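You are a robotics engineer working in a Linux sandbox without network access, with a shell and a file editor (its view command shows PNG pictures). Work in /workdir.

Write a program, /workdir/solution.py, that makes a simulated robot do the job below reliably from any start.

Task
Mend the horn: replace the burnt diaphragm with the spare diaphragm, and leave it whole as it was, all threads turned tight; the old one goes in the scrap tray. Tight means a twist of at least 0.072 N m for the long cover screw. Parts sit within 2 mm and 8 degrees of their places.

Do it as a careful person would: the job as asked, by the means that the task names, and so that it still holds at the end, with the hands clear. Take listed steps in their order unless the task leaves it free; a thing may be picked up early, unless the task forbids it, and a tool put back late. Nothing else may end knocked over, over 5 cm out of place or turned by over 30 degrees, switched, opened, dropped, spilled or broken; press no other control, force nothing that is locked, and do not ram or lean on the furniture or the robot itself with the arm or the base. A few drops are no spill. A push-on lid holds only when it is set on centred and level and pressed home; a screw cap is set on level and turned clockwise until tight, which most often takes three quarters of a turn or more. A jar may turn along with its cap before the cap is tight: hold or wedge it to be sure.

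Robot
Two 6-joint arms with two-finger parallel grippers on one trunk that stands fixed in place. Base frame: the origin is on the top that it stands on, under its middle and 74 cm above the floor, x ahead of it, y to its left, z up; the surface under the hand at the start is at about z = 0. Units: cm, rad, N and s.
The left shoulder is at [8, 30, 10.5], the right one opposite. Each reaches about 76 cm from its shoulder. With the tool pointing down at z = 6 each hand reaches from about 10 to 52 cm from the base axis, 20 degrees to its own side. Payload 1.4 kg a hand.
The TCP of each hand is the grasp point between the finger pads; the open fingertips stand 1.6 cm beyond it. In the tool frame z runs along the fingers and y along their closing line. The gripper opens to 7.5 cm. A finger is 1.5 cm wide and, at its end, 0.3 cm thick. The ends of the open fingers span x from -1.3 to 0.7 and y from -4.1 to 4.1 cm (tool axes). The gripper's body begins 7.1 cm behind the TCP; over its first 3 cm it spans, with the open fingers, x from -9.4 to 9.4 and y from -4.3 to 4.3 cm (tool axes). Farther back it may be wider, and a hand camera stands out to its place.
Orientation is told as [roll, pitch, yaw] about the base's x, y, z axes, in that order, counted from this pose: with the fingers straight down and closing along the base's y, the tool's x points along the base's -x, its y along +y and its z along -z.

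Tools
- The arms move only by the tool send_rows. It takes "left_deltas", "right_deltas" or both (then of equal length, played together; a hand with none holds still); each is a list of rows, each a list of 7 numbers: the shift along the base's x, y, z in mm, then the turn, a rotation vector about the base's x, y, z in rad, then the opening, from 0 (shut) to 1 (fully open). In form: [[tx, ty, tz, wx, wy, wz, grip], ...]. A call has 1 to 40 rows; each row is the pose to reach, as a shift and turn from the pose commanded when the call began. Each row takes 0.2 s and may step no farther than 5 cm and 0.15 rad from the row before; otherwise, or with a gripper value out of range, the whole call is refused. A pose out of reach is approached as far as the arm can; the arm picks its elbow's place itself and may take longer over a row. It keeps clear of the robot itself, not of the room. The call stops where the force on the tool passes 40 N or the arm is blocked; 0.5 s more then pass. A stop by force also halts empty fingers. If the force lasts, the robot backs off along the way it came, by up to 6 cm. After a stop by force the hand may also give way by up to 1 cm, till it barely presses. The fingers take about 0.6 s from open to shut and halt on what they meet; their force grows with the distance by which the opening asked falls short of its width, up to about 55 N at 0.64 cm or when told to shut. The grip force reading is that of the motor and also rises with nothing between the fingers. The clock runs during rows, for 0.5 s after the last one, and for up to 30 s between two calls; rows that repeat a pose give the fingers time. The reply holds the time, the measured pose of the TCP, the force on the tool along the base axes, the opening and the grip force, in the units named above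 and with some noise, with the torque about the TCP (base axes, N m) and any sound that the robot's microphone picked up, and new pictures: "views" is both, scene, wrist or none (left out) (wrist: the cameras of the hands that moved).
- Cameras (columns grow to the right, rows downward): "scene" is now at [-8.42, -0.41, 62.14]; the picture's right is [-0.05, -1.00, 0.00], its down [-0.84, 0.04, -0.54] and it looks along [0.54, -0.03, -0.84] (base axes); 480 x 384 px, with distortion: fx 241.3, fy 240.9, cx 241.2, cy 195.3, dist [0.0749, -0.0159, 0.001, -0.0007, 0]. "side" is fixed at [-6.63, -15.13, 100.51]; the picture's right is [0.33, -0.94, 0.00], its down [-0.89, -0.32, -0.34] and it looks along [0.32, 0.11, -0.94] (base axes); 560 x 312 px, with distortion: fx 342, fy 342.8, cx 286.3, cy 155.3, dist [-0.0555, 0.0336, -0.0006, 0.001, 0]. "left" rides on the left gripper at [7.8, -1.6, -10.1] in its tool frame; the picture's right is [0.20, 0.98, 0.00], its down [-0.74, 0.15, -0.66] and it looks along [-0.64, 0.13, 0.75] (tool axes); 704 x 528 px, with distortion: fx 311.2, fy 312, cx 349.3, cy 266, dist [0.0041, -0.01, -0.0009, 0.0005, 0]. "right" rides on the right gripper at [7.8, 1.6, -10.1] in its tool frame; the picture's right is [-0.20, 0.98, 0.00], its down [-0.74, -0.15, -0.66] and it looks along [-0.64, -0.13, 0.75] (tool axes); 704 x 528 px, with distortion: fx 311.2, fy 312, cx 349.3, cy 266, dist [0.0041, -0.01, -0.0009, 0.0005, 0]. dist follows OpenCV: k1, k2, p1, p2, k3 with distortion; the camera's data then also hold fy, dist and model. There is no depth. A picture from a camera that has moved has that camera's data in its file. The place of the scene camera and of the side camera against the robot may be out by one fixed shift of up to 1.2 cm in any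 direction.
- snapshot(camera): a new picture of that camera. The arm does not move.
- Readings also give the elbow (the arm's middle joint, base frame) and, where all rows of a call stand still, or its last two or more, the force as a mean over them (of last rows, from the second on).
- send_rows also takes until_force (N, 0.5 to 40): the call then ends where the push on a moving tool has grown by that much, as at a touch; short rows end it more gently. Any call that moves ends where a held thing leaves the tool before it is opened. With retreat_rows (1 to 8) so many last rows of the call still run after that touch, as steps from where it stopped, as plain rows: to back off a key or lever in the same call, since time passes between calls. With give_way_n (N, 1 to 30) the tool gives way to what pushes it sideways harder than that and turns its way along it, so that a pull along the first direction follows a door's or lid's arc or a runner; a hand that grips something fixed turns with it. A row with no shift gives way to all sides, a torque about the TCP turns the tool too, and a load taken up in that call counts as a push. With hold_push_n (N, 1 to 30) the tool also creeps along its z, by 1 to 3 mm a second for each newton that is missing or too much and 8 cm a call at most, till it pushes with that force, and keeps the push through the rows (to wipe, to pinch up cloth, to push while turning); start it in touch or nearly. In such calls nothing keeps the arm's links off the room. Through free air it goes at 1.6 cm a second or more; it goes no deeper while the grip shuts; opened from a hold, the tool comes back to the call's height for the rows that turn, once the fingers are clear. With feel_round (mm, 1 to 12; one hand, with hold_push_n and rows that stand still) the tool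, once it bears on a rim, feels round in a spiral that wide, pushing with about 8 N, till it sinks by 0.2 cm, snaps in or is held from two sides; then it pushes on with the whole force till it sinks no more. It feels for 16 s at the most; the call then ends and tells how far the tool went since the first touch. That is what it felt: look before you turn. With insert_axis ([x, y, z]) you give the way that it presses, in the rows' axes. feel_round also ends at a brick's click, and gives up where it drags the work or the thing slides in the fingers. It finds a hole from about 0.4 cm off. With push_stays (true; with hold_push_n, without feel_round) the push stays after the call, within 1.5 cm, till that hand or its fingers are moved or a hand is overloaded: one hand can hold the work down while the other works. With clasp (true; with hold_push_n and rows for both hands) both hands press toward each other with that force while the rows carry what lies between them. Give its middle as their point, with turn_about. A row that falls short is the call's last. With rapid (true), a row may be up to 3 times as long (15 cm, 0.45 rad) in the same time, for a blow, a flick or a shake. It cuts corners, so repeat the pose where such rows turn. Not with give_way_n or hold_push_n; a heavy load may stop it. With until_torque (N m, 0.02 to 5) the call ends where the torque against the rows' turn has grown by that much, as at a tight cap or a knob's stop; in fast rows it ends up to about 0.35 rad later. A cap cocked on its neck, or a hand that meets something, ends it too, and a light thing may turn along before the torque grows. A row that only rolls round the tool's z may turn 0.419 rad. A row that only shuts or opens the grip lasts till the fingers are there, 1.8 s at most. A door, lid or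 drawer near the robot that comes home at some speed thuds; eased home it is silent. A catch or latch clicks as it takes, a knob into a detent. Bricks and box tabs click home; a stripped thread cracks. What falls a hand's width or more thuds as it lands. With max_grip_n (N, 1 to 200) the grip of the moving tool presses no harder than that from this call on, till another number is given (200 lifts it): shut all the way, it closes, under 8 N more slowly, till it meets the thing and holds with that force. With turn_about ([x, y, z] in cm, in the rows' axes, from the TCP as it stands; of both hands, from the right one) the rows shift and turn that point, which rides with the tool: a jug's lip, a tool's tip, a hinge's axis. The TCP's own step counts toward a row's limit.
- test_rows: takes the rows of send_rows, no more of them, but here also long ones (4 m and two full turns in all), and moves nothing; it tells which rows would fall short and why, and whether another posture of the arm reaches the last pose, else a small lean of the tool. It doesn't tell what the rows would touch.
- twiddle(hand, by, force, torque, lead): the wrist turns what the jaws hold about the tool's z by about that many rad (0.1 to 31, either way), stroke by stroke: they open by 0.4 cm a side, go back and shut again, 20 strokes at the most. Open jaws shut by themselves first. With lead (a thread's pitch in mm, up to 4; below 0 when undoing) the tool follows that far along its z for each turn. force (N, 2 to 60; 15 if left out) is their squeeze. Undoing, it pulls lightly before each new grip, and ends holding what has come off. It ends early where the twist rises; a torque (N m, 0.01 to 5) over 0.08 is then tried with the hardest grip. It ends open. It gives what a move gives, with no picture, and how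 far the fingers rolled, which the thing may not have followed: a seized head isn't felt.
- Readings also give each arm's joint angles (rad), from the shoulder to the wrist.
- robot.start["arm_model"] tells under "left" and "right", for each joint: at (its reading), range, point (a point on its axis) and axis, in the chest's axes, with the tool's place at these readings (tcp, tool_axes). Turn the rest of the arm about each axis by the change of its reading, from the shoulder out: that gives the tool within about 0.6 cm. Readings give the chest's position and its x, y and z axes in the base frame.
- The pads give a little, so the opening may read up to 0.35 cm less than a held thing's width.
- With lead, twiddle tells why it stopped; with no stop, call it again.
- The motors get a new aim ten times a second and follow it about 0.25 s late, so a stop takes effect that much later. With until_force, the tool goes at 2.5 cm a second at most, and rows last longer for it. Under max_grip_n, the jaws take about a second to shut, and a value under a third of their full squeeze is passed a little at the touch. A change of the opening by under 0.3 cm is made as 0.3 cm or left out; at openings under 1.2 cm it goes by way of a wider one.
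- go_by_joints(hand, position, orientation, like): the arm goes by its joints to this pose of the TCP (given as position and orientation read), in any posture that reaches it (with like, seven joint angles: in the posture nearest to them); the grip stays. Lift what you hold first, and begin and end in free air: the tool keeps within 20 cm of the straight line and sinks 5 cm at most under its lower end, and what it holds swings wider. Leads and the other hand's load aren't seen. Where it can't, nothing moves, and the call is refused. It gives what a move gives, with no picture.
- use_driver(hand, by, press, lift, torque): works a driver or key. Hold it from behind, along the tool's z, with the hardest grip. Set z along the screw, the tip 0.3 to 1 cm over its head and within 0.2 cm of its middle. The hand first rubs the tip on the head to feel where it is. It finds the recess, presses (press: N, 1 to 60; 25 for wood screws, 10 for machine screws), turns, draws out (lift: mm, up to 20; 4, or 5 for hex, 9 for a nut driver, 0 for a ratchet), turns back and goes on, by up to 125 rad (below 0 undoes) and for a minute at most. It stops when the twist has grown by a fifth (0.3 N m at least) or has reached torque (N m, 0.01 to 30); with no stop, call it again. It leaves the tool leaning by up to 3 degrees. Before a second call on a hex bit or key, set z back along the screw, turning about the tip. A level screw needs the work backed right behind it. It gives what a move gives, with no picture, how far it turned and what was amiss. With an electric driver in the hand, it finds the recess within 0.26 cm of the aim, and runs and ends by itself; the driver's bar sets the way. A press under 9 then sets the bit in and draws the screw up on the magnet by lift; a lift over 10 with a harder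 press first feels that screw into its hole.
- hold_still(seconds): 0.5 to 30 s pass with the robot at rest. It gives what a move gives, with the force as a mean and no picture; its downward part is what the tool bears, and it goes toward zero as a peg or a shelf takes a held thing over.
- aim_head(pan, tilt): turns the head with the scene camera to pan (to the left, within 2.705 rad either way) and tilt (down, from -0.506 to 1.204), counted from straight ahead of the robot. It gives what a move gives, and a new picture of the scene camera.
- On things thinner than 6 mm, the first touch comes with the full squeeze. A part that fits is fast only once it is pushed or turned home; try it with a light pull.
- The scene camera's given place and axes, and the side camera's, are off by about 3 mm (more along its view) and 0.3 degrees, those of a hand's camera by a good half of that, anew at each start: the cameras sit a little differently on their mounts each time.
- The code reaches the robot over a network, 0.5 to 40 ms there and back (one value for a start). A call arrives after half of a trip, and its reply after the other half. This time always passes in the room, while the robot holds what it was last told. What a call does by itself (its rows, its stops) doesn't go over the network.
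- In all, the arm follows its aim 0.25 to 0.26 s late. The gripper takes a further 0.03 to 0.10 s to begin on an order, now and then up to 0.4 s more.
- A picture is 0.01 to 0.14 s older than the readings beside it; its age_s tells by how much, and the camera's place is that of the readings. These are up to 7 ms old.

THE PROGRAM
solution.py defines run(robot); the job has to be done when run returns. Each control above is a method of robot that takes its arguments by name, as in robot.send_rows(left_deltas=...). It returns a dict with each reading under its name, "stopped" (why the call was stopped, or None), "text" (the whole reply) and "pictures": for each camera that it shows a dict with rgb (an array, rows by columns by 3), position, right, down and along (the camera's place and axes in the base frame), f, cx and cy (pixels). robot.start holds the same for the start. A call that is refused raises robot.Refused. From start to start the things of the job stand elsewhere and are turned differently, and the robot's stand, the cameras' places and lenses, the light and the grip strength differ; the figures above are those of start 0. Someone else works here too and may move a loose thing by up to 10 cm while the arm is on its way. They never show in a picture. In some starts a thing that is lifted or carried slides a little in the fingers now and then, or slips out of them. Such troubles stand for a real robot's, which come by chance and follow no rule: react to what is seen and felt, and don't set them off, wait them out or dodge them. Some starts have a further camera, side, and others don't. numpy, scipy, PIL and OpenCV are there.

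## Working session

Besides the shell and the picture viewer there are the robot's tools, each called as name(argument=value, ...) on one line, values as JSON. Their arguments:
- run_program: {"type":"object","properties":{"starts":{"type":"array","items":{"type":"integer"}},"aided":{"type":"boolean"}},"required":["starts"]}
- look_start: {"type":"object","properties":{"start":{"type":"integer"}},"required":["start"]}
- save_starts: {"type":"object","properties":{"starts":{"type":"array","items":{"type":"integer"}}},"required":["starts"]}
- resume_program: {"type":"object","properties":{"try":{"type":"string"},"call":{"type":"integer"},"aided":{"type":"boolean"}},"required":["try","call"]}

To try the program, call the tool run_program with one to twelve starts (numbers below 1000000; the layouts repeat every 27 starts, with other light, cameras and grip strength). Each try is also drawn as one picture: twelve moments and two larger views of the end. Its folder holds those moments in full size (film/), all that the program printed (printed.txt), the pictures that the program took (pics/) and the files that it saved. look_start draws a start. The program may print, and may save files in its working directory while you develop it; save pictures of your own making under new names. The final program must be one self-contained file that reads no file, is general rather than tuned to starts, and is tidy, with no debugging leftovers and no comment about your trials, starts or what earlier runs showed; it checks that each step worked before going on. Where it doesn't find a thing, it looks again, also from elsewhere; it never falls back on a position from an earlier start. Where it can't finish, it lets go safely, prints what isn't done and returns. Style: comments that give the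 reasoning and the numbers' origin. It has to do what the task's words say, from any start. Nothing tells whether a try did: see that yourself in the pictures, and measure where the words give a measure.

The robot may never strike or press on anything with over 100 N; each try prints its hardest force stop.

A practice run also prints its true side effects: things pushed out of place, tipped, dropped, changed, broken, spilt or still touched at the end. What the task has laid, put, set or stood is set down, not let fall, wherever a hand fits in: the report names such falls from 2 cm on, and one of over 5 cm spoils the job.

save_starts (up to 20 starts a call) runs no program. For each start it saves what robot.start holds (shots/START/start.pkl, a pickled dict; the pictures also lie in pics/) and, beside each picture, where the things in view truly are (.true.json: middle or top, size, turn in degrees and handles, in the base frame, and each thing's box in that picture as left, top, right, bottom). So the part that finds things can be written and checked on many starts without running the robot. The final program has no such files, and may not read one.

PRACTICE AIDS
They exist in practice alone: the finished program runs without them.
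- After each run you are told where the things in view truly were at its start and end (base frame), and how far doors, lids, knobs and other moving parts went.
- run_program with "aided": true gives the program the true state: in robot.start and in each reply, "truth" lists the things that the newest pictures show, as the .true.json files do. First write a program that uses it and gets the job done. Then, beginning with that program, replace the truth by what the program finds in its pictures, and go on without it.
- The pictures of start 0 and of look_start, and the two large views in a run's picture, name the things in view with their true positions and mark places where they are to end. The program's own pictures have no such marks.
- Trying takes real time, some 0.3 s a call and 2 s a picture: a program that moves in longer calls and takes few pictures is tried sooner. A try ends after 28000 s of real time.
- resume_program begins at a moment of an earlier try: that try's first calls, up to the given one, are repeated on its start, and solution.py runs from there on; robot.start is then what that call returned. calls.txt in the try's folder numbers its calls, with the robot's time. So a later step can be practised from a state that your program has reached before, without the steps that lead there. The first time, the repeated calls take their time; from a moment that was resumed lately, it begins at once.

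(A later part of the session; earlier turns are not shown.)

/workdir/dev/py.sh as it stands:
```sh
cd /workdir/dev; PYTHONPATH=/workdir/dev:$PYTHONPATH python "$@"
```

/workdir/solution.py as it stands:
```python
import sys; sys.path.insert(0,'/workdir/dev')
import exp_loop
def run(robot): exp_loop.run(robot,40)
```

View /workdir/runs/086_start201/film.png

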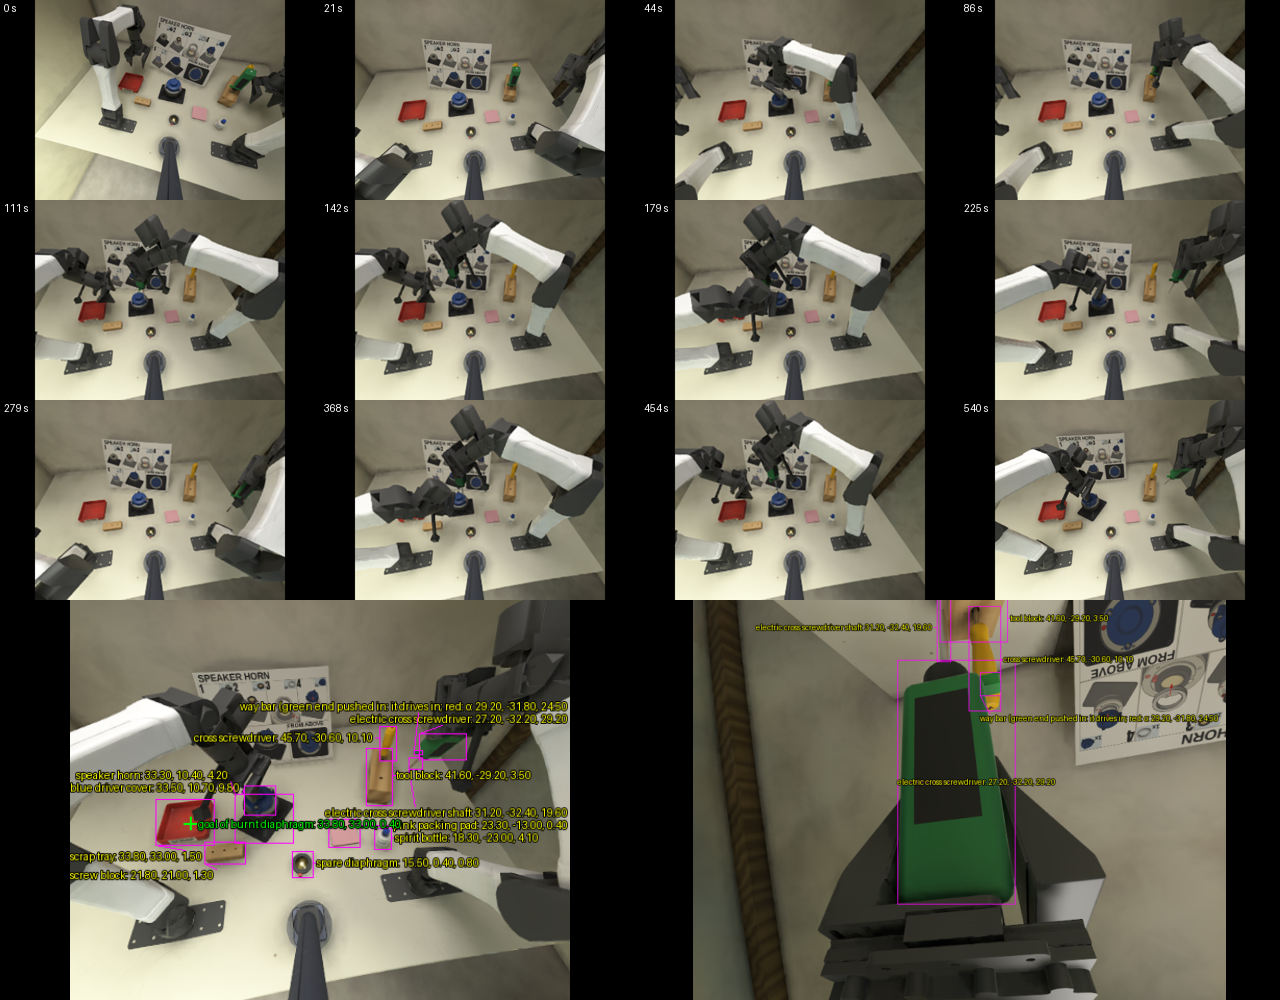

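```bash
cd /workdir && sed -n 283,330p runs/086_start201/log.txt | cut -c1-190; python - <<'E'
import json
for l in open('/workdir/runs/086_start201/sends.jsonl'):
    R=json.loads(l)
    n=R.get('n')
    if n and 297<=n<=306: print({k:(v if len(str(v))<200 else str(v)[:200]) for k,v in R.items()})
E
```

```text
  = right.dip(-1.07, [12.62  0.01 10.47]) 0.29 at [36.91  4.72 27.1 ] w 4.18 F [-1.4, -2.8, -1.4] calls 3
  p (2, 4, 4) tip [-0.04  0.06 10.8 ] F [-0.4, 0.5, -0.1] [0.08, -0.06, 0.0]
  .  299 l horn 0.99/206 step [ 0.  0. -0. -0.  0. -0.] sd [0.2 0.3 0.3 0.1 0.1 0.1] ERR [-5.7 -9.7 -0.5] mm yaw -2 tilt 0
  .  299 l driver 0.80/61 step [ 0.1 -0.1  0.7 -0.  -0.1 -0. ] sd [0.9 1.1 1.1 0.2 0.3 0.3] ERR [-5.5 -9.9 -0.6] mm tilt [ 0.7 -0.6]
 = on_screw(0, 0.25, 10.45, 10.95) False [-0.02  0.07 10.87]
 p (3, 0, 0) tip [ 0.04 -0.03 10.97] F [4.0, 3.6, 3.7] [-0.26, 0.1, 0.0]
 = right.dip(1.33, [12.62  0.01 10.47]) -0.19 at [36.49  4.17 28.99] w 4.18 F [0.9, 1.6, -2.6] calls 3
 .  304 l horn 0.99/206 step [ 0.   0.  -0.1 -0.   0.  -0. ] sd [0.2 0.3 0.2 0.1 0.1 0.1] ERR [-5.7 -9.7 -0.5] mm yaw -2 tilt 0
 > aim_driver(0, 11.45, [ 0.01 -0.04]) #304 t484
  .  306 r driver 0.97/103 step [ 0.8 -0.  -0.  -0.  -0.3  0. ] sd [2.7 0.6 1.1 0.2 0.9 0.3] ERR [ -4.2 -11.4  -0. ] mm tilt [ 0.3 -0.5]
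  .  307 l horn 0.99/206 step [ 0.  0. -0. -0.  0. -0.] sd [0.2 0.3 0.2 0.1 0.1 0.1] ERR [-5.7 -9.7 -0.5] mm yaw -2 tilt 0
  .  307 l driver 0.85/59 step [-0.6 -0.1  0.2  0.   0.2 -0. ] sd [1.7 1.3 1.3 0.3 0.6 0.3] ERR [ -4.6 -11.9   0.1] mm tilt [ 0.4 -0.4]
  .  310 l horn 0.99/212 step [-0.7  0.   0.2 -0.2  0.  -0. ] sd [1.9 2.1 1.6 0.4 0.3 0.4] ERR [-5.7 -9.7 -0.5] mm yaw -2 tilt 0
  .  310 l driver 0.98/89 step [ 1.1  1.1 -0.8  0.1  0.2  0.2] sd [0.9 1.1 0.7 0.3 0.3 0.4] ERR [ -3.6 -10.9   0.1] mm tilt [ 0.5 -0.1]
  = right.settle([36.71  4.47 27.8 ], (0.05,0.05,0.25), 0.03, [12.6   0.01 10.5 ]) True at [36.76  4.57 27.77] w 4.18 F [0.5, 0.4, -3.1] calls 2
  .  313 l horn 0.99/210 step [-0.2  0.   0.1 -0.  -0.1 -0.1] sd [0.4 0.3 0.3 0.1 0.1 0.2] ERR [-5.7 -9.7 -0.5] mm yaw -2 tilt 0
  .  313 l driver 0.98/87 step [-0.1 -0.2  0.  -0.   0.   0. ] sd [0.4 0.6 0.4 0.2 0.2 0.3] ERR [ -4.2 -11.2  -0.2] mm tilt [ 0.8 -0.2]
 < aim_driver True
 > sink_tip(0) #313 t498
  = right.dip(-1.06, [12.6   0.01 10.5 ]) 0.22 at [36.96  4.84 27.1 ] w 4.18 F [-3.7, -3.8, -3.8] calls 3
  p (2, 4, 4) tip [-0.04  0.18 10.81] F [-0.6, 0.6, 0.5] [-0.01, -0.02, 0.01]
  .  318 l horn 0.99/211 step [-0.1  0.   0.1 -0.  -0.  -0. ] sd [0.3 0.3 0.3 0.1 0.1 0.2] ERR [-5.7 -9.7 -0.5] mm yaw -2 tilt 0
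  .  318 l driver 0.94/77 step [-0.9 -1.   0.6 -0.  -0.  -0.1] sd [0.8 1.  1.1 0.2 0.2 0.3] ERR [ -5.  -10.   -0.6] mm tilt [ 0.8 -0.4]
 = on_screw(0, 0.25, 10.45, 11.35) True [ 0.03  0.07 10.88]
 > run_driver(0, False) #318 t503
  p (7, 7) tip [-0.02  0.09 10.81] F [-2.1, -1.9, -0.6] [0.18, -0.09, 0.03]
  p (10, 10) tip [-0.09  0.23 10.76] F [2.3, 2.6, 7.8] [0.12, -0.06, -0.13]
  p (13, 13) tip [-0.43  0.12 10.64] F [-5.3, -1.3, 7.1] [-0.13, -0.3, -0.65]
  p (15, 15) tip [ 0.8   4.18 12.04] F [1.6, 3.2, 4.0] [1.79, 0.91, -0.54]
  p (13, 10, 7, 5, 5) tip [ 2.15 -0.4  10.29] F [-2.3, 0.9, -1.9] [0.59, 0.41, 0.14]
 < run_driver False
 p (3, 0, 0) tip [-0.46  0.5  10.32] F [0.6, -0.4, -5.2] [0.12, 0.0, 0.0]
 = right.dip(1.98, [12.61  0.02 10.49]) -0.04 at [36.26  4.62 28.85] w 4.20 F [1.2, 0.5, -2.5] calls 3
 X  328 l horn 0.02/5 step [-0.  0. -0. -0. -0. -0.] sd [0.3 0.2 0.3 0.1 0.1 0.1] ERR [-11.7 -62.7  -0.5] mm yaw -56 tilt 0
 > aim_driver(0, 11.45, [-0.01 -0.07]) #328 t514
  X  330 r driver 0.29/30 step [-0.1  0.2 -1.1  0.1 -0.3 -0.1] sd [2.6 0.6 1.1 0.2 0.9 0.3] ERR [-40.1 -61.1  -9.2] mm tilt [13.6 17.1]
  X  331 l horn 0.02/5 step [-0.   0.  -0.1 -0.  -0.   0. ] sd [0.3 0.2 0.3 0.1 0.1 0.1] ERR [-11.7 -62.7  -0.5] mm yaw -56 tilt 0
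 < aim_driver False
 > inspect(horn, left) #332 t532
  X  334 l horn 0.00/0 step [-0.1 -0.1  0.  -0.   0.  -0. ] sd [1.5 1.5 1.6 0.3 0.3 0.3] ERR [-11.7 -62.7  -0.5] mm yaw -56 tilt 0
  = search(view, horn) True [32.87  9.46  0.  ] yaw 52 ERR [-4.3 -9.4 -0.5] mm yaw -2 tilt 0
  .  334 l horn 0.98/116 step [ 0.  -0.  -0.8  0.1  0.3  0. ] sd [12.1 12.1  1.5  0.4  0.3  5.7] ERR [-3.6 -8.9 -0.5] mm yaw -2 tilt 0
  .  336 l horn 0.99/115 step [ 0.6  0.5 -0.8  0.2  0.   0. ] sd [0.7 0.7 0.8 0.3 0.2 0.3] ERR [-3.3 -9.1 -0.5] mm yaw -2 tilt 0
 > aim_driver(0, 11.45, [-0.01 -0.07]) #336 t540
FAILED GiveUp('the right hand can not reach [35.9 13.3 29.2]') Traceback (most recent call last):
  File "/workdir/dev/exp_loop.py", line 32, in run
    for k in (0,2,3,4): job.steps()[k][1]()
                        ~~~~~~~~~~~~~~~~~^^
{'n': 297, 'side': 'right', 'q0': [0.8930964988821279, 0.2750827276115083, 1.0720029784412308, 0.8730843517566952, 1.605772353419488, 0.04363533039839442], 'a0': [0.8959179950428195, 0.2751304814905092, 1.0626559826410358, 0.8217631090642952, 1.6031394461846225, 0.04320512000687634], 'aims': '[[0.8957526440733555, 0.28382104364679195, 1.0622030476759676, 0.8224398706364876, 1.6055257458950813, 0.04424989631060074], [0.8957526440733555, 0.28382104364679195, 1.0622030476759676, 0.82243987063', 'q': [0.8930964988821279, 0.27700144328548343, 1.070042609724868, 0.8742046751553765, 1.607572649734377, 0.044207350468456266], 'slack': 0.0015345791329947067, 'err': '[-0.044671660334136165, -0.0061111638763191286, 0.02749957102725215, 0.08122674895485954, -0.03106703140721901, -0.04127867590863799, -0.0028186766226287983, 0.01993927413937935, 0.008586386908014818,', 'trim': [0.0015799936594927744, 0.0012350326701397454, -0.0012769019024030182, 0.0048461527451815305, -0.0026051250711868123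, -0.0003268958630248261], 'strain': [-2.6064220226551526e-18, -0.017686502709038713, -0.014892118630014509, -0.049184620381380356, 0.0007596193529605314, 0.00014262223178601482], 't': 476.7, 'F': [-1.4, -2.8, -1.4], 'w': 4.18}
{'n': 298, 'side': 'right', 'q0': [0.8930964988821279, 0.27700144328548343, 1.070042609724868, 0.8742046751553765, 1.607572649734377, 0.044207350468456266], 'a0': [0.8957526440733555, 0.28382104364679195, 1.0622030476759676, 0.8224398706364876, 1.6055257458950813, 0.04424989631060074], 'aims': '[[0.8946764925416207, 0.27228539266288204, 1.063806180170668, 0.8641964007263779, 1.6054466205968514, 0.04356047934185684], [0.8946764925416207, 0.2840208120791796, 1.0737387711488855, 0.8985265939335', 'q': [0.8930964988821279, 0.27576712905140394, 1.0720338048589737, 0.8760252958926146, 1.6058126186903665, 0.04597948846973776], 'slack': 0.0004505276643070877, 'err': '[-0.044671660334136165, -0.0061111638763191286, 0.02749957102725215, 0.08122674895485954, -0.03106703140721901, -0.04127867590863799, -0.0028186766226287983, 0.01993927413937935, 0.008586386908014818,', 'trim': [0.0015799936594927744, 0.0012350326701397454, -0.0012769019024030182, 0.0048461527451815305, -0.0026051250711868123, -0.0003268958630248261], 'strain': [7.216449660063517e-19, 0.005756183276758182, 0.004948438612265203, 0.01927108421043176, 0.0003181672720021315, -0.0009056898197479181], 't': 477.8, 'F': [-0.4, 0.5, -0.1], 'w': 4.18}
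{'n': 299, 'side': 'left', 'q0': [0.11275085694362653, -0.13104249792369665, 1.8535921227334244, 1.1683970354023636, 0.8413325594131839, -1.1620987424097682], 'a0': [0.10912135208190364, -0.1306052709074026, 1.8490774956806864, 1.1708542617600501, 0.8291137969145383, -1.168894266224917], 'aims': [[0.10912135208190364, -0.1306052709074026, 1.8490774956806864, 1.1708542617600501, 0.8291137969145383, -1.168894266224917]], 'q': [0.11275085694362653, -0.13104249792369665, 1.8535921227334244, 1.1683970354023636, 0.8413325594131839, -1.1620987424097682], 'slack': -0.0019174210814567466, 'err': '[0.02340587450453098, 0.008936070530313044, -0.0176812212033894, 0.007880990493517318, -0.006830408789962534, -0.03520353685239956, 0.008754019054393682, -0.0012902908000884564, 0.007590891849339533, ', 'trim': [0.002268292046049531, -0.004026665350085576, 0.0013579117363686601, -0.0015615403113898548, -0.0019722017494457995, 0.0008840167417538912], 'strain': [0.0, 0.0, 0.0, 0.0, 0.0, 0.0], 't': 478.6, 'F': [-3.5, 0.2, -1.6], 'w': 5.42}
{'n': 300, 'side': 'right', 'q0': [0.8930964988821279, 0.27576712905140394, 1.0720338048589737, 0.8760252958926146, 1.6058126186903665, 0.04597948846973776], 'a0': [0.8946764925416207, 0.2840208120791796, 1.0737387711488855, 0.8985265939335783, 1.605166097177552, 0.04309788184649622], 'aims': '[[0.8946764925416207, 0.278153795355299, 1.068773168644045, 0.8813670412041236, 1.6053058922034076, 0.043329589856028444], [0.8946764925416207, 0.26054997324658447, 1.0538735891924504, 0.8298662075191', 'q': [0.8930964988821279, 0.27745012861710505, 1.0640425544462646, 0.8778791156595959, 1.6091901562252535, 0.04424160133310534], 'slack': -0.0016660511058446126, 'err': '[-0.044640440618669744, -0.007241007886297038, 0.02702797583881166, 0.081177730063263, -0.030830241005690383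, -0.04123620090619204, -0.0027955852793142937, 0.01985020877696014, 0.00865151905176872, 0.', 'trim': [0.0015799936594927744, 0.0012350326701397454, -0.0012769019024030182, 0.0048461527451815305, -0.0026051250711868123, -0.0003268958630248261], 'strain': [-8.180955912706623e-18, -0.01767953553197735, -0.014880734969770047, -0.04928890169542185, 0.0008066684591259193, 0.00012977067270652948], 't': 480.1, 'F': [4.0, 3.6, 3.7], 'w': 4.18}
{'n': 301, 'side': 'right', 'q0': [0.8930964988821279, 0.27745012861710505, 1.0640425544462646, 0.8778791156595959, 1.6091901562252535, 0.04424160133310534], 'a0': [0.8946764925416207, 0.26054997324658447, 1.0538735891924504, 0.8298662075191776, 1.6057271440161507, 0.044023076837217456], 'aims': '[[0.8930104414357761, 0.24167590047728035, 1.0478849175740916, 0.8334363667093555, 1.6073916996131927, 0.044044476142787045], [0.8930104414357761, 0.23534617519929332, 1.0478849175740916, 0.8334363667', 'q': [0.8930964988821279, 0.2646374193601777, 1.0631265019546152, 0.8807362677899765, 1.6090495266547487, 0.041566677460319515], 'slack': 0.0006246259676634391, 'err': '[-0.044640440618669744, -0.007241007886297038, 0.02702797583881166, 0.081177730063263, -0.030830241005690383, -0.04123620090619204, -0.0027955852793142937, 0.01985020877696014, 0.00865151905176872, 0.', 'trim': [0.0015799936594927744, 0.0012350326701397454, -0.0012769019024030182, 0.0048461527451815305, -0.0026051250711868123, -0.0003268958630248261], 'strain': [-2.063453574674412e-18, -0.017567666872001942, -0.014895202143794804, -0.0498969681836294, 0.0008149227339828387, 0.00010744864180442042], 't': 481.5, 'F': [1.1, 3.7, -2.7], 'w': 4.18}
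{'n': 302, 'side': 'right', 'q0': [0.8930964988821279, 0.2646374193601777, 1.0631265019546152, 0.8807362677899765, 1.6090495266547487, 0.041566677460319515], 'a0': [0.8930104414357761, 0.22901644992130626, 1.0478849175740916, 0.8334363667093555, 1.6073916996131927, 0.044044476142787045], 'aims': '[[0.8953011185092842, 0.22283657118241124, 1.0487865028917163, 0.8299711480907673, 1.6075405834585543, 0.04669707798467076], [0.8953011185092842, 0.2166566924435162, 1.0487865028917163, 0.829971148090', 'q': [0.8930964988821279, 0.25762528815502367, 1.064406180416082, 0.8792159305363374, 1.6095873732425248, 0.042156094534523646], 'slack': 0.0006727373510254653, 'err': '[-0.044640440618669744, -0.007241007886297038, 0.02702797583881166, 0.081177730063263, -0.030830241005690383, -0.04123620090619204, -0.0027955852793142937, 0.01985020877696014, 0.00865151905176872, 0.', 'trim': [0.0015799936594927744, 0.0012350326701397454, -0.0012769019024030182, 0.0048461527451815305, -0.0026051250711868123, -0.0003268958630248261], 'strain': [-1.5308934675495322e-18, -0.01752261004603592, -0.014919473392132633, -0.050300579436977175, 0.0008176461765097231, 0.00011566121685555858], 't': 482.6, 'F': [0.6, 0.6, -4.6], 'w': 4.18}
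{'n': 303, 'side': 'right', 'q0': [0.8930964988821279, 0.25762528815502367, 1.064406180416082, 0.8792159305363374, 1.6095873732425248, 0.042156094534523646], 'a0': [0.8953011185092842, 0.2166566924435162, 1.0487865028917163, 0.8299711480907673, 1.6075405834585543, 0.04669707798467076], 'aims': '[[0.8953492298926462, 0.21133435984767177, 1.0474825531819116, 0.8310878740910587, 1.6070054603133053, 0.04611587348551777], [0.8953492298926462, 0.20601202725182732, 1.0474825531819116, 0.83108787409', 'q': [0.8930964988821279, 0.24256426847321483, 1.0596140013552588, 0.8818130270357775, 1.6103501535611775, 0.04215702455707004], 'slack': 0.0024485393840483205, 'err': '[-0.044640440618669744, -0.007241007886297038, 0.02702797583881166, 0.081177730063263, -0.030830241005690383, -0.04123620090619204, -0.0027955852793142937, 0.01985020877696014, 0.00865151905176872, 0.', 'trim': [0.0015799936594927744, 0.0012350326701397454, -0.0012769019024030182, 0.0048461527451815305, -0.0026051250711868123, -0.0003268958630248261], 'strain': [-4.7279888337747874e-18, -0.017399046570339742, -0.014945244635383815, -0.051249601312746404, 0.000820305111492264, 0.0001229981998671645], 't': 483.7, 'F': [0.9, 1.6, -2.6], 'w': 4.18}
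{'n': 304, 'side': 'left', 'q0': [0.11275085694362653, -0.13104249792369665, 1.8535921227334244, 1.1683970354023636, 0.8413325594131839, -1.1620987424097682], 'a0': [0.10912135208190364, -0.1306052709074026, 1.8490774956806864, 1.1708542617600501, 0.8291137969145383, -1.168894266224917], 'aims': [[0.10912135208190364, -0.1306052709074026, 1.8490774956806864, 1.1708542617600501, 0.8291137969145383, -1.168894266224917]], 'q': [0.11275085694362653, -0.13104249792369665, 1.8535921227334244, 1.1683970354023636, 0.8413325594131839, -1.1620987424097682], 'slack': -0.0019174210814567466, 'err': '[0.023448850054581426, 0.00874675565417311, -0.017617729827146336, 0.00787666933879293, -0.006748432253689895, -0.035118554288473894, 0.008758335294282205, -0.0012852361240558725, 0.007593726755703366', 'trim': [0.002268292046049531, -0.004026665350085576, 0.0013579117363686601, -0.0015615403113898548, -0.0019722017494457995, 0.0008840167417538912], 'strain': [0.0, 0.0, 0.0, 0.0, 0.0, 0.0], 't': 484.4, 'F': [-3.4, -2.0, -2.3], 'w': 5.42}
{'n': 305, 'side': 'right', 'q0': [0.8930964988821279, 0.24256426847321483, 1.0596140013552588, 0.8818130270357775, 1.6103501535611775, 0.04215702455707004], 'a0': [0.8953492298926462, 0.20601202725182732, 1.0474825531819116, 0.8310878740910587, 1.6070054603133053, 0.04611587348551777], 'aims': '[[0.8953492298926462, 0.25878531615525, 0.9973405198527018, 0.8655175036751892, 1.6011383353837827, 0.04612423250971747], [0.8953492298926462, 0.2684790689106985, 0.9803157033389086, 0.877072758834300', 'q': [0.8930964988821279, 0.28954327099441796, 0.9829211764482296, 0.9261129769765586, 1.5979839979393557, 0.037964443587970104], 'slack': 0.0007026890329172586, 'err': '[-0.04454824872091015, -0.007277113290318621, 0.027001084700157506, 0.08119543041767713, -0.03076280976685688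, -0.04125605665707764, -0.002799358139861436, 0.019805034604577377, 0.0086110229761182, 0.', 'trim': [0.0015799936594927744, 0.0012350326701397454, -0.0012769019024030182, 0.0048461527451815305, -0.0026051250711868123, -0.0003268958630248261], 'strain': [-1.929879867024198e-18, -0.017618424308796014, -0.014700804107993253, -0.05045609736347595, 0.0005084416349463363, 0.00016955026639644066], 't': 486.3, 'F': [-2.8, -3.3, -7.0], 'w': 4.18}
{'n': 306, 'side': 'right', 'q0': [0.8930964988821279, 0.28954327099441796, 0.9829211764482296, 0.9261129769765586, 1.5979839979393557, 0.037964443587970104], 'a0': [0.8953492298926462, 0.2878690515435954, 0.9462677600282612, 0.9001858350029759, 1.597495027051605, 0.035938580178212776], 'aims': [[0.8953492298926462, 0.2878690515435954, 0.9462677600282612, 0.9001858350029759, 1.597495027051605, 0.035938580178212776]], 'q': [0.8930964988821279, 0.28954327099441796, 0.9829211764482296, 0.9261129769765586, 1.5979839979393557, 0.037964443587970104], 'slack': 0.0007026890329172586, 'err': '[-0.04454824872091015, -0.007277113290318621, 0.027001084700157506, 0.08119543041767713, -0.03076280976685688, -0.04125605665707764, -0.002799358139861436, 0.019805034604577377, 0.0086110229761182, 0.', 'trim': [0.0015799936594927744, 0.0017477843264898517, -0.0038796150252746703, 0.010528955389893246, -0.0026051250711868123, -0.0003268958630248261], 'strain': [-1.929879867024198e-18, -0.017618424308796014, -0.014700804107993253, -0.05045609736347595, 0.0005084416349463363, 0.00016955026639644066], 't': 487.0, 'F': [-2.7, -3.6, -7.5], 'w': 4.18}
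```

```bash
cd /workdir && cat dev/harness.py; cat dev/mk.sh; cat dev/exp_seat.py | head -40; cat dev/scr.py
```

```text
from lib import *
import functools,traceback
TN={'horn':('speaker horn',0),'cover':('blue driver cover',0),'ring':('ring',0),'burnt diaphragm':('burnt diaphragm',0),'spare diaphragm':('spare diaphragm',0),
    'driver':('electric cross screwdriver shaft',0),'tool block':('tool block',0),'scrap tray':('scrap tray',0),'pad':('pink',0),'screw block':('screw block',0),'bottle':('spirit',0)}
class Rec:
    def __init__(s,r,n=0): s.r=r; s.start=r.start; s.Refused=r.Refused; s.last=dict(r.start); s.n=n; s.pic={}
    def __getattr__(s,k):
        if k.startswith('__') or k=='r': raise AttributeError(k)
        f=getattr(s.r,k)
        def g(**kw):
            o=f(**kw); s.last={**s.last,**o}; s.n+=1
            for c,p in (o.get('pictures') or {}).items(): s.pic=dict(n=s.n,k=s.pic.get('k',-1)+1,cam=c,meta={k:v for k,v in p.items() if k!='rgb'})
            if o.get('stopped'): print('   !! STOPPED',s.n,k,o['stopped'])
            for l in o['text'].split('\n'):
                if k not in('test_rows','snapshot') and l.strip() and not l.startswith(('left_','right_','left joints','right joints','chest','head','t:','picture')): print('   ##',s.n,l[:250])
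            return o
        return g
def true_of(L,name):
    for t in L.get('truth') or []:
        if TN[name][0] in t['name'] and not(name=='ring' and 'ring' not in t['name'].split()): return t
def err(job,t):
    x=true_of(job.robot.last,t.name)
    if not x or not t.found: return ''
    P=t.pose
    if t.name=='driver': return 'ERR %s mm tilt %s'%(((P[:3,3]-x['pivot'])*10).round(1),((P[:2,2]-x['axis'][:2])*57).round(1))
    mid={'horn':(0,0,4.15),'cover':(.44,0,2),'ring':(0,0,.45),'tool block':(0,0,3.5),'scrap tray':(0,0,1.5),'pad':(0,0,.4),'screw block':(0,0,1.3),'bottle':(0,0,4.1)}.get(t.name,(0,0,.8))
    return 'ERR %s mm yaw %.0f tilt %s'%(((apply(P,mid)-x['centre'])*10).round(1),np.degrees(wrap(yaw_of(P)-np.radians(x['yaw']+(0 if t.name=='tool block' else 90)))),x.get('tilt'))
_Fit=Fit; LAST=[]
import lib
class SpyFit(_Fit):
    def __init__(s,view,solids,guess,doubt,others=(),start=None):
        _Fit.__init__(s,view,solids,guess,doubt,others,start); s.args=(guess,doubt); LAST.append(s)
lib.Fit=SpyFit
DEPTH=[0]
def short(x):
    if isinstance(x,Arm): return x.side
    if isinstance(x,Thing): return x.name
    if isinstance(x,np.ndarray): return str((x[:3,3] if x.shape==(4,4) else x).round(2))
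    if isinstance(x,(float,np.floating)): return '%.2f'%x
    if isinstance(x,Grip): return '%s h%.2f t%.2f'%(x.arm.side,heading_of(x.pose),np.arctan2(x.pose[:2,2]@[np.cos(heading_of(x.pose)),np.sin(heading_of(x.pose))],-x.pose[2,2]))
    if isinstance(x,list) and len(x)>4: return '[%d]'%len(x)
    if isinstance(x,(list,tuple)): return '('+','.join(short(y) for y in x)+')'
    if isinstance(x,View): return 'view'
    return str(x)[:40]
def traced(cls,name,result=False):
    f=getattr(cls,name)
    @functools.wraps(f)
    def g(s,*a,**k):
        tag=(s.side+'.' if isinstance(s,Arm) else '')+name+'('+', '.join(short(x) for x in a)+')'
        if not result: print(' '*DEPTH[0]+'>',tag,'#%d t%.0f'%(s.robot.n,s.robot.last['t']),flush=True)
        DEPTH[0]+=1; n0=s.robot.n
        try: r=f(s,*a,**k)
        finally: DEPTH[0]-=1
        if result:
            x=''
            if isinstance(s,Arm): x='at %s w %.2f F %s calls %d'%(s.pose[:3,3],s.width,s.reply[s.side+'_ft_force'],s.robot.n-n0)
            if name=='on_screw': x=s.tip_from(a[0])
            if name=='sits': x=(gap(s.seat_of(a[0]),a[0].pose)*[10,10,10,57,57,57]).round(1)
            if name=='cover_comes_free': x=(gap(s.seat_of(s.cover),s.cover.pose)*[10,10,10,57,57,57]).round(1)
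            if name=='search' and r: x='%s yaw %.0f %s'%(a[1].pose[:3,3],np.degrees(yaw_of(a[1].pose)),err(s,a[1]))
            print(' '*DEPTH[0]+'=',tag,short(r),x)
        elif r is not None and name not in('overview',): print(' '*DEPTH[0]+'<',name,short(r))
        return r
    setattr(cls,name,g)
for n in ('overview','hunt','inspect','pick','set_down','seat','recover','park_part','scrap','install','aim_driver','sink_tip','run_driver','line_up','drive','stand_back'):
    if n!='stand_back': traced(Job,n)
for n in ('search','waiting_place','drives_in','on_screw','cover_comes_free','sits','in_horn'): traced(Job,n,True)
for n in ('settle','dip','grip'): traced(Arm,n,True)
_fit=Job.fit
def fit(job,view,arm,thing,*a,**k):
    cam=inv(arm.pose@arm.mount); poses={t.name:cam@t.pose for t in job.known()}
    if k.get('again'): print(' '*DEPTH[0]+'TURN again')
    LAST.clear(); r=_fit(job,view,arm,thing,*a,**k)
    if not LAST: return r
    F=LAST[0]; guess,doubt=F.args; wide=0; n=job.robot.pic['n']
    for j,W in enumerate(LAST[1:]):
        if W.sound() and W.count>1.2*F.count+3: F=W; wide=2 if W.prior[5,5]-doubt[5,5]>.009 else 1
    print(' '*DEPTH[0]+('.' if r else 'X')+' wM'[wide],n,arm.side[0],thing.name,'%.2f/%d'%(F.share,F.count),'step',(gap(guess,F.pose)*[10,10,10,57,57,57]).round(1),'sd',(np.sqrt(np.diag(doubt))*[10,10,10,57,57,57]).round(1),err(job,thing))
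    os.makedirs('fits',exist_ok=True); tag='fits/%03d_%s%s'%(n,thing.name.split()[0],'b' if a else '')
    cv2.imwrite(tag+'.jpg',draw(view,F,sc=2,pad=40))
    pickle.dump(dict(pic=job.robot.pic,hidden=np.packbits(view.hidden),guess=guess,doubt=doubt,poses=poses,name=thing.name,ok=r,cam=inv(cam),fit=F.pose,truth=job.robot.last.get('truth'),width=arm.width,mount=arm.mount),open(tag+'.pkl','wb'))
    LAST.clear(); return r
Job.fit=fit
_st=Job.see_turn
def see_turn(job,arm,thing,*a):
    P=thing.pose; r=_st(job,arm,thing,*a); g=gap(P,thing.pose)
    if abs(g[5])>.05: print('[turn] %s %s'%(thing.name,(g*[10,10,10,57,57,57]).round(0)),err(job,thing))
    return r
Job.see_turn=see_turn
_press=Job.press
def press(job,*F):
    _press(job,*F); L=job.robot.last
    print(' '*DEPTH[0]+'p',F,'tip',min((job.tip_from(k) for k in range(3)),key=lambda v:abs(v[:2]).sum()),'F',L['right_ft_force'],L['right_ft_torque'])
Job.press=press
_send=Arm.send
def send(a,aims,**o):
    q0,a0,s0=a.q.copy(),a.aim.copy(),a.slack[0]
    try: return _send(a,aims,**o)
    finally:
        with open('sends.jsonl','a') as f: f.write(json.dumps(dict(n=a.robot.n,side=a.side,q0=q0.tolist(),a0=a0.tolist(),aims=np.array(aims).tolist(),q=a.q.tolist(),slack=a.slack[0],err=a.errors.tolist(),trim=a.trim.tolist(),strain=a.strain(a.q).tolist(),t=a.reply['t'],F=a.reply[a.side+'_ft_force'],w=a.width))+'\n')
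Arm.send=send
def save(job,name):
    r=job.robot; job.robot=None; keep=[a.reply for a in job.arms]
    for a in job.arms: a.robot=None; a.reply={k:v for k,v in a.reply.items() if k!='pictures'}
    pickle.dump((job,r.n),open(name,'wb')); job.robot=r
    for a,k in zip(job.arms,keep): a.robot=r; a.reply=k
def load(robot,path):
    job,n=pickle.load(open(path,'rb')); job.robot=Rec(robot,n)
    for a in job.arms: a.robot=job.robot
    for k,v in (('knocked',False),('swung',np.eye(4)),('failed',[]),('blocked',[]),('left_end',job.horn.pose[1,3]+61.5)):
        if not hasattr(job,k): setattr(job,k,v)
    for t in job.things.values():
        t.solids=MODELS[t.name]
        if not hasattr(t,'last_seen'): t.last_seen=t.pose if t.found else None
    job.left.other,job.right.other=job.right,job.left
    return job
def main(robot,*a,**k):
    out=sys.stdout
    with open('log.txt','w',buffering=1) as f, contextlib.redirect_stdout(f): job=main_(robot,*a,**k)
    L=open('log.txt').read().split('\n'); c=collections.Counter(l.strip()[:2] for l in L)
    for l in L:
        if l.startswith(('FAILED','=== DONE','[')) or 'STOPPED' in l or 'slipped' in l: print(l[:200])
    print('X',c['X '],'M',c['.M'],'pick False',sum('< pick False' in l for l in L),'seat False',sum('< seat False' in l for l in L),'sink',sum('> sink_tip' in l for l in L),'run_driver',sum('> run_driver' in l for l in L),'hunt',sum('> hunt' in l for l in L))
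def main_(robot,state=None,first=0,last=99):
    job=load(robot,state) if state else Job(Rec(robot)); t0=time.time()
    steps=job.steps()
    for k,(name,step) in enumerate(steps):
        if k<first: continue
        save(job,'s%d.pkl'%k); print('=== STEP',k,name,'call',job.robot.n,'t',job.robot.last['t'],'real %.0f'%(time.time()-t0),flush=True)
        if k==1: print('[end] %.1f'%(job.left_end-job.horn.pose[1,3]-62))
        if k>last: return job
        try: step()
        except Exception as e:
            print('FAILED',name,repr(e)); print(''.join(traceback.format_tb(e.__traceback__)[-6:]) if not isinstance(e,GiveUp) else [f.name for f in traceback.extract_tb(e.__traceback__) if f.name!='g']); return job
    print('=== DONE call',job.robot.n,'t',job.robot.last['t'],'real %.0f'%(time.time()-t0))
    return job
def load_fit(path):
    d=pickle.load(open(path,'rb')); run=os.path.dirname(os.path.dirname(path)); p=d['pic']
    k=p['k'] if 'k' in p else sorted({int(os.path.basename(x)[:3]) for x in glob.glob(run+'/fits/*.pkl')}).index(p['n'])
    f=sorted((x for x in glob.glob(run+'/pics/*.png') if not os.path.basename(x).startswith('000')),key=lambda x:int(os.path.basename(x).split('_')[0]))[k]
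    v=View({**p['meta'],'rgb':cv2.imread(f)[:,:,::-1]}); v.hidden=np.unpackbits(d['hidden']).reshape(v.hidden.shape)>0; v.pose=d['cam']; d['others']=[(MODELS[n],T) for n,T in d['poses'].items() if n!=d['name']]
    return v,d
# usage: mk.sh [args of main]
cat > /workdir/solution.py <<EE
import sys; sys.path.insert(0,'/workdir/dev')
import harness
def run(robot):
    harness.main(robot,$1)
EE
import harness
from harness import *
def truth(job):
    T=job.robot.last.get('truth') or []
    H=[t for t in T if t['name']=='speaker horn']; C=[t for t in T if 'driver cover' in t['name']]
    if not H: return dict(cover=None,screws={},lost=0)
    y=np.radians(H[0]['yaw']+90); R=rot(-y*UP); hc=np.array([*H[0]['centre'][:2],0]); out={}; lost=0
    for t in T:
        if t['name']=='long cover screw':
            p=R@(t['centre']-hc)
            if p[2]<7: lost+=1; continue
            k=int(np.argmin([np.linalg.norm(p[:2]-b) for b in BOLTS]))
            out[k]=[round(float(np.linalg.norm(p[:2]-BOLTS[k])),2),round(p[2],1),t['tilt'],t['yaw']]
    c=C and [*(R@(C[0]['centre']-hc)-[.44,0,9.8]).round(2).tolist(),C[0]['tilt'],C[0]['yaw']-H[0]['yaw']]
    return dict(cover=c,screws=out,lost=lost)
def est(job): return (gap(job.seat_of(job.cover),job.cover.pose)*[10,10,10,57,57,57]).round(1).tolist()
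def creep(job,to):
    a,c=job.left,job.cover
    for _ in range(6):
        h=c.pose[2,3]-PLATE
        if h<to+.1: break
        a.dip(-min(.25,max(.08,h-to-.1)),c.local[:3,3])
def low(job,R):
    creep(job,.58); job.see(job.left,job.horn,job.cover); R['low']=est(job),truth(job); return False
def held(job,R):
    job.left.dip(PLATE-job.cover.pose[2,3]-.05,job.cover.local[:3,3]); job.see(job.left,job.horn,job.cover); R['low']=est(job),truth(job); return True
def light(job,R):
    job.left.grip(0,max_grip_n=5); return held(job,R)
def lightlow(job,R):
    job.left.grip(0,max_grip_n=5); return low(job,R)
def drop(job,R): return False
def free(job,ks):
    job.inspect(job.horn,job.left); job.travel(job.left,job.watchpoints(0)[0])
    for k in (2,0,1):
        if k not in ks: continue
        offset=np.zeros(2)
        for _ in range(4):
            if not job.aim_driver(k,LOOSE+.35,offset):
                job.park_driver(); job.inspect(job.horn,job.left); continue
            job.sink_tip(k); ok=job.on_screw(k,.25,LOOSE-.25,LOOSE+.25); offset=np.clip(.6*(offset-job.tip_from(k)[:2]),-.2,.2)
import pickle,glob,sys,numpy as np
# usage: scr.py RUN from to : screws relative to the cover from truth
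run=sys.argv[1]; a,b=int(sys.argv[2]),int(sys.argv[3]); seen=set()
for f in sorted(glob.glob('/workdir/runs/%s/fits/*.pkl'%run),key=lambda f:int(f.split('/')[-1].split('_')[0])):
    n=int(f.split('/')[-1].split('_')[0])
    if not a<=n<=b or n in seen: continue
    seen.add(n); T=pickle.load(open(f,'rb'))['truth'] or []
    c=[t for t in T if 'driver cover' in t['name']]
    print(n,c and (c[0]['centre'],c[0]['yaw'],c[0]['tilt']),[(t['name'][-8:],t['centre'],t.get('tilt')) for t in T if 'screw' in t['name'] and 'driver' not in t['name'] and 'block' not in t['name']])
```

```bash
cd /workdir && cat > /tmp/x.py <<'E'
import json,glob,re,numpy as np
for f in sorted(glob.glob('/workdir/runs/086*/trials.jsonl')):
    for i,R in enumerate(map(json.loads,open(f))):
        a,b=R['hover'][1],R['end'][1]
        sp=[int((b['screws'][k][3]-a['screws'][k][3]+180)%360-180) for k in a['screws'] if k in b['screws']]
        bad=any(v[1]!=9.4 or v[2] or v[0]>.15 for v in b['screws'].values()) or len(b['screws'])<3
        print(f.split('/')[3][9:],i,R['n'],'P' if i%3 else 'T',a['cover'],{k:v[:3] for k,v in a['screws'].items()},'->',b['cover'],R['end'][0],sp,'BAD' if bad else '')
E
bash dev/py.sh /tmp/x.py | sed "s/'//g; s/, / /g" | cut -c1-200
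```

```text
113 0 200 T [-0.04 0.0 1.0 1 0.0] {1: [0.07 10.0 1] 2: [0.07 10.0 1]} -> [-0.04 0.0 0.0 0 0.0] [-0.4 -0.1 0.3 0.3 0.4 -0.2] [0 0] 
113 1 247 P [-0.04 0.0 1.1 1 0.0] {1: [0.07 10.1 1] 2: [0.16 10.1 1]} -> [0.06 -0.2 0.2 1 6.0] [-0.1 -1.7 1.5 1.2 0.9 5.5] [-48 46] BAD
115 0 196 T [0.06 0.0 1.0 0 0.0] {1: [0.07 10.0 0] 2: [0.07 10.0 0]} -> [0.06 0.0 0.0 0 0.0] [0.3 0.3 -0.2 0.3 0.3 -0.4] [2 0] 
115 1 234 P [-0.04 0.0 1.2 0 0.0] {1: [0.07 10.2 0] 2: [0.16 10.2 0]} -> [0.06 0.0 0.0 0 0.0] [0.4 -0.3 -0.0 0.3 0.2 -0.1] [9 1] 
115 2 275 P [-0.14 0.0 1.2 0 0.0] {1: [0.21 10.2 0] 2: [0.29 10.2 0]} -> [0.06 0.0 0.0 0 -1.0] [0.5 -0.1 0.2 0.3 0.2 -0.3] [0 0] 
115 3 341 T [-0.04 0.1 1.0 0 0.0] {1: [0.07 10.0 0] 2: [0.07 10.0 0]} -> [-0.04 0.0 0.0 0 -1.0] [-0.5 -0.0 -0.1 0.3 0.3 -0.7] [15 7] 
115 4 382 P [-0.04 0.0 1.1 0 0.0] {1: [0.16 10.2 0] 2: [0.07 10.1 0]} -> [-0.04 0.0 0.0 0 -1.0] [-0.5 -0.3 -0.1 0.3 0.1 -0.2] [36 1] 
115 5 426 P [-0.04 0.0 1.0 0 -1.0] {1: [0.07 10.0 0] 2: [0.16 10.0 0]} -> [-0.04 0.0 0.0 0 1.0] [-0.3 -0.1 -0.1 0.4 0.1 1.3] [3 0] 
115 6 499 T [-0.04 -0.1 1.1 0 -1.0] {1: [0.07 10.1 0] 2: [0.07 10.1 0]} -> [0.06 0.0 0.0 0 0.0] [0.6 -0.3 -0.2 0.4 0.2 0.3] [0 1] 
115 7 540 P [-0.04 0.0 1.1 0 -1.0] {1: [0.07 10.1 0] 2: [0.16 10.1 0]} -> [-0.04 0.0 0.0 0 -1.0] [-0.9 0.0 -0.2 0.4 0.1 -0.4] [0 -42] 
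115 8 581 P [0.06 -0.1 1.0 0 -1.0] {1: [0.07 10.0 0] 2: [0.07 10.0 0]} -> [-0.04 -0.1 0.0 0 0.0] [-0.1 -0.7 -0.3 0.4 0.1 0.2] [-1 -2] 
115 9 648 T [0.06 0.0 1.0 0 0.0] {1: [0.16 10.0 0] 2: [0.07 10.0 0]} -> [0.06 0.0 0.0 0 -1.0] [-0.2 -0.2 -0.2 0.4 0.2 -1.0] [8 25] 
115 10 689 P [0.06 0.0 1.1 0 -1.0] {1: [0.07 10.0 0] 2: [0.07 10.1 0]} -> [-0.04 0.0 0.0 0 -1.0] [-0.3 -0.7 -0.3 0.4 0.1 -0.3] [2 0] 
115 11 728 P [0.06 0.0 1.1 0 -1.0] {1: [0.16 10.1 0] 2: [0.16 10.1 0]} -> [-0.04 0.1 0.0 0 0.0] [-0.4 0.1 -0.1 0.4 0.1 0.9] [-17 2] 
115 12 796 T [-0.04 0.1 1.1 0 -1.0] {1: [0.07 10.2 0] 2: [0.07 10.1 0]} -> [0.06 0.0 0.0 0 1.0] [0.4 -0.2 -0.0 0.3 0.1 1.3] [0 -1] 
115 13 838 P [0.06 0.0 1.0 0 0.0] {1: [0.07 10.0 0] 2: [0.07 10.0 0]} -> [0.06 -0.1 0.1 0 0.0] [0.6 -0.9 1.3 0.4 0.2 0.2] [8 6] 
115 14 878 P [-0.14 0.1 1.2 0 -1.0] {1: [0.21 10.2 0] 2: [0.21 10.2 0]} -> [-0.04 0.1 0.7 7 0.0] [0.2 -1.6 6.5 -6.2 -0.0 0.8] [-4 15] BAD
300 0 189 T [-0.04 0.1 0.9 0 0.0] {0: [0.1 9.9 0] 1: [0.16 9.9 0] 2: [0.07 9.8 0]} -> [-0.04 0.0 0.0 0 0.0] [-0.6 0.6 0.1 0.4 0.2 -0.1] [0 -18 1] 
300 1 229 P [-0.04 0.0 1.1 0 0.0] {0: [0.1 10.1 0] 1: [0.07 10.1 0] 2: [0.07 10.1 0]} -> [-0.04 0.0 0.0 0 -1.0] [-0.5 -0.3 0.1 0.2 0.3 -0.5] [0 0 0] 
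300 2 270 P [0.06 0.0 1.1 0 0.0] {0: [0.1 10.1 0] 1: [0.16 10.2 0] 2: [0.16 10.1 0]} -> [-0.14 0.0 0.1 1 0.0] [-1.2 -0.1 0.6 -0.7 0.3 0.2] [-12 -23 -13] 
300 3 384 T [0.06 0.0 0.9 0 0.0] {0: [0.14 9.9 0] 1: [0.16 9.9 0] 2: [0.07 9.9 0]} -> [0.06 0.0 0.0 0 0.0] [-0.0 -0.0 -0.2 0.4 0.2 0.1] [0 -1 0] 
300 4 424 P [-0.04 0.1 1.2 0 0.0] {0: [0.14 10.2 0] 1: [0.21 10.2 0] 2: [0.21 10.2 0]} -> [-0.04 0.0 0.0 0 -2.0] [-0.6 -0.2 -0.0 0.2 0.1 -1.4] [-11 66 14] BAD
300 5 512 P [-0.04 0.0 0.9 0 0.0] {0: [0.1 9.9 0] 1: [0.16 9.9 0]} -> [-0.04 0.0 0.0 0 -2.0] [0.3 -0.1 -0.4 0.3 0.3 -1.2] [-22 23] BAD
301 0 210 T [0.06 0.0 1.0 0 0.0] {0: [0.1 10.0 0] 1: [0.16 10.0 0] 2: [0.16 10.0 0]} -> [-0.04 0.0 0.0 0 1.0] [-0.5 0.3 0.3 0.5 0.2 1.5] [2 31 15] 
301 1 251 P [0.06 0.0 1.0 0 0.0] {0: [0.1 10.0 0] 1: [0.21 10.1 0] 2: [0.07 10.1 0]} -> [0.06 0.0 0.1 2 1.0] [-0.3 -0.1 1.9 0.8 1.7 0.9] [48 -35 -2] 
301 2 293 P [0.06 0.0 0.9 0 0.0] {0: [0.1 9.9 0] 1: [0.16 9.9 0] 2: [0.16 9.9 0]} -> [0.06 -0.1 0.1 0 0.0] [0.5 -0.3 1.5 0.6 0.2 -0.0] [60 -8 -30] 
301 3 501 T [0.06 0.1 1.2 1 0.0] {0: [0.14 10.2 1] 1: [0.16 10.1 1] 2: [0.16 10.2 0]} -> [0.06 0.1 0.6 6 0.0] [-0.8 -1.6 6.4 -5.4 1.9 -0.3] [126 -8 1] BAD
302 0 213 T [0.06 -0.1 1.0 0 0.0] {1: [0.16 10.0 0] 2: [0.16 10.0 0]} -> [-0.04 0.1 0.0 0 0.0] [-0.2 0.5 -0.1 0.3 0.4 -0.3] [9 -80] 
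302 1 251 P [0.06 0.0 1.0 0 0.0] {1: [0.07 10.0 0] 2: [0.07 10.0 0]} -> [-0.04 0.0 0.0 0 0.0] [-1.1 -0.3 -0.1 0.3 0.5 -0.3] [0 -2] 
302 2 294 P [0.06 0.0 1.0 0 0.0] {1: [0.16 10.0 0] 2: [0.16 10.0 0]} -> [0.06 0.0 0.0 0 1.0] [0.1 -0.3 0.0 0.3 0.4 0.3] [-92 15] 
302 3 367 T [0.06 0.0 1.0 0 0.0] {1: [0.07 10.0 0] 2: [0.07 10.0 0]} -> [-0.04 0.0 0.1 1 -1.0] [-0.4 0.1 1.0 -0.5 0.9 -0.6] [1 10] 
302 4 412 P [-0.04 0.0 1.2 0 0.0] {0: [0.1 10.2 0] 1: [0.07 10.1 0] 2: [0.07 10.2 0]} -> [-0.04 0.1 0.7 7 1.0] [-0.3 -1.6 7.3 -7.1 1.2 0.5] [-3 -2 1] BAD
303 0 199 T [0.06 0.0 1.0 0 0.0] {1: [0.07 10.0 0] 2: [0.07 10.0 0]} -> [-0.04 0.0 0.0 0 1.0] [-0.2 0.3 -0.0 0.3 0.2 0.4] [-2 1] 
303 1 245 P [-0.04 0.0 1.0 1 0.0] {0: [0.1 10.0 1] 1: [0.07 10.0 1] 2: [0.07 10.1 1]} -> [-0.04 -0.1 0.0 0 0.0] [-0.1 -0.4 0.2 0.4 0.3 -0.5] [-2 -2] BAD
304 0 192 T [-0.04 0.0 1.1 0 0.0] {1: [0.07 10.1 0] 2: [0.07 10.1 0]} -> [0.06 0.0 0.0 0 0.0] [0.9 -0.2 0.0 0.3 0.2 0.1] [-1 -13] 
304 1 236 P [-0.04 0.0 1.0 0 0.0] {1: [0.16 10.0 0] 2: [0.16 10.0 0]} -> [0.26 -0.2 0.1 2 1.0] [1.9 -1.1 1.7 1.8 2.0 0.8] [-46 -26] BAD
306 0 200 T [-0.04 0.0 1.0 0 0.0] {0: [0.0 10.0 0] 1: [0.16 10.0 0] 2: [0.16 10.0 0]} -> [-0.14 0.0 0.0 0 0.0] [-1.0 0.1 0.0 0.3 0.3 0.3] [-19 49 20] 
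307 0 210 T [-0.04 0.1 1.0 0 0.0] {0: [0.1 10.0 0] 1: [0.16 10.0 0] 2: [0.07 10.0 0]} -> [-0.04 0.0 0.0 0 2.0] [-0.0 0.0 0.2 0.4 0.4 1.3] [1 3 24] 
307 1 255 P [-0.04 0.0 0.9 0 0.0] {0: [0.0 9.9 0] 1: [0.16 9.9 0] 2: [0.07 9.9 0]} -> [0.06 0.0 0.0 0 1.0] [0.1 -0.1 0.0 0.5 0.4 1.3] [1 -8 32] 
307 2 292 P [-0.04 0.1 0.9 0 0.0] {0: [0.1 9.9 0] 1: [0.16 9.9 0] 2: [0.21 9.9 0]} -> [-0.04 0.0 0.0 0 2.0] [-0.2 -0.2 0.1 0.3 0.4 1.5] [1 -2] BAD
308 0 212 T [0.06 -0.1 1.1 0 0.0] {1: [0.07 10.0 0] 2: [0.07 10.1 0]} -> [0.06 0.0 0.0 0 -1.0] [0.3 0.1 0.1 0.3 0.3 -0.6] [-4 0] 
308 1 251 P [-0.04 0.0 1.1 0 -1.0] {1: [0.21 10.1 0] 2: [0.16 10.1 0]} -> [0.36 -0.1 0.2 2 1.0] [3.0 -0.8 1.6 0.9 2.3 1.0] [-12 68] BAD
309 0 193 T [-0.04 0.0 1.3 0 0.0] {1: [0.16 10.3 0] 2: [0.16 10.3 0]} -> [-0.04 0.0 0.0 0 0.0] [-0.5 0.1 -0.2 0.3 0.2 -0.2] [-4 38] 
309 1 285 P [-0.04 0.0 1.0 0 0.0] {1: [0.16 10.1 0] 2: [0.07 10.0 0]} -> [0.06 0.0 0.0 0 1.0] [0.2 -0.0 -0.1 0.4 0.2 0.7] [-12 -1] 
```

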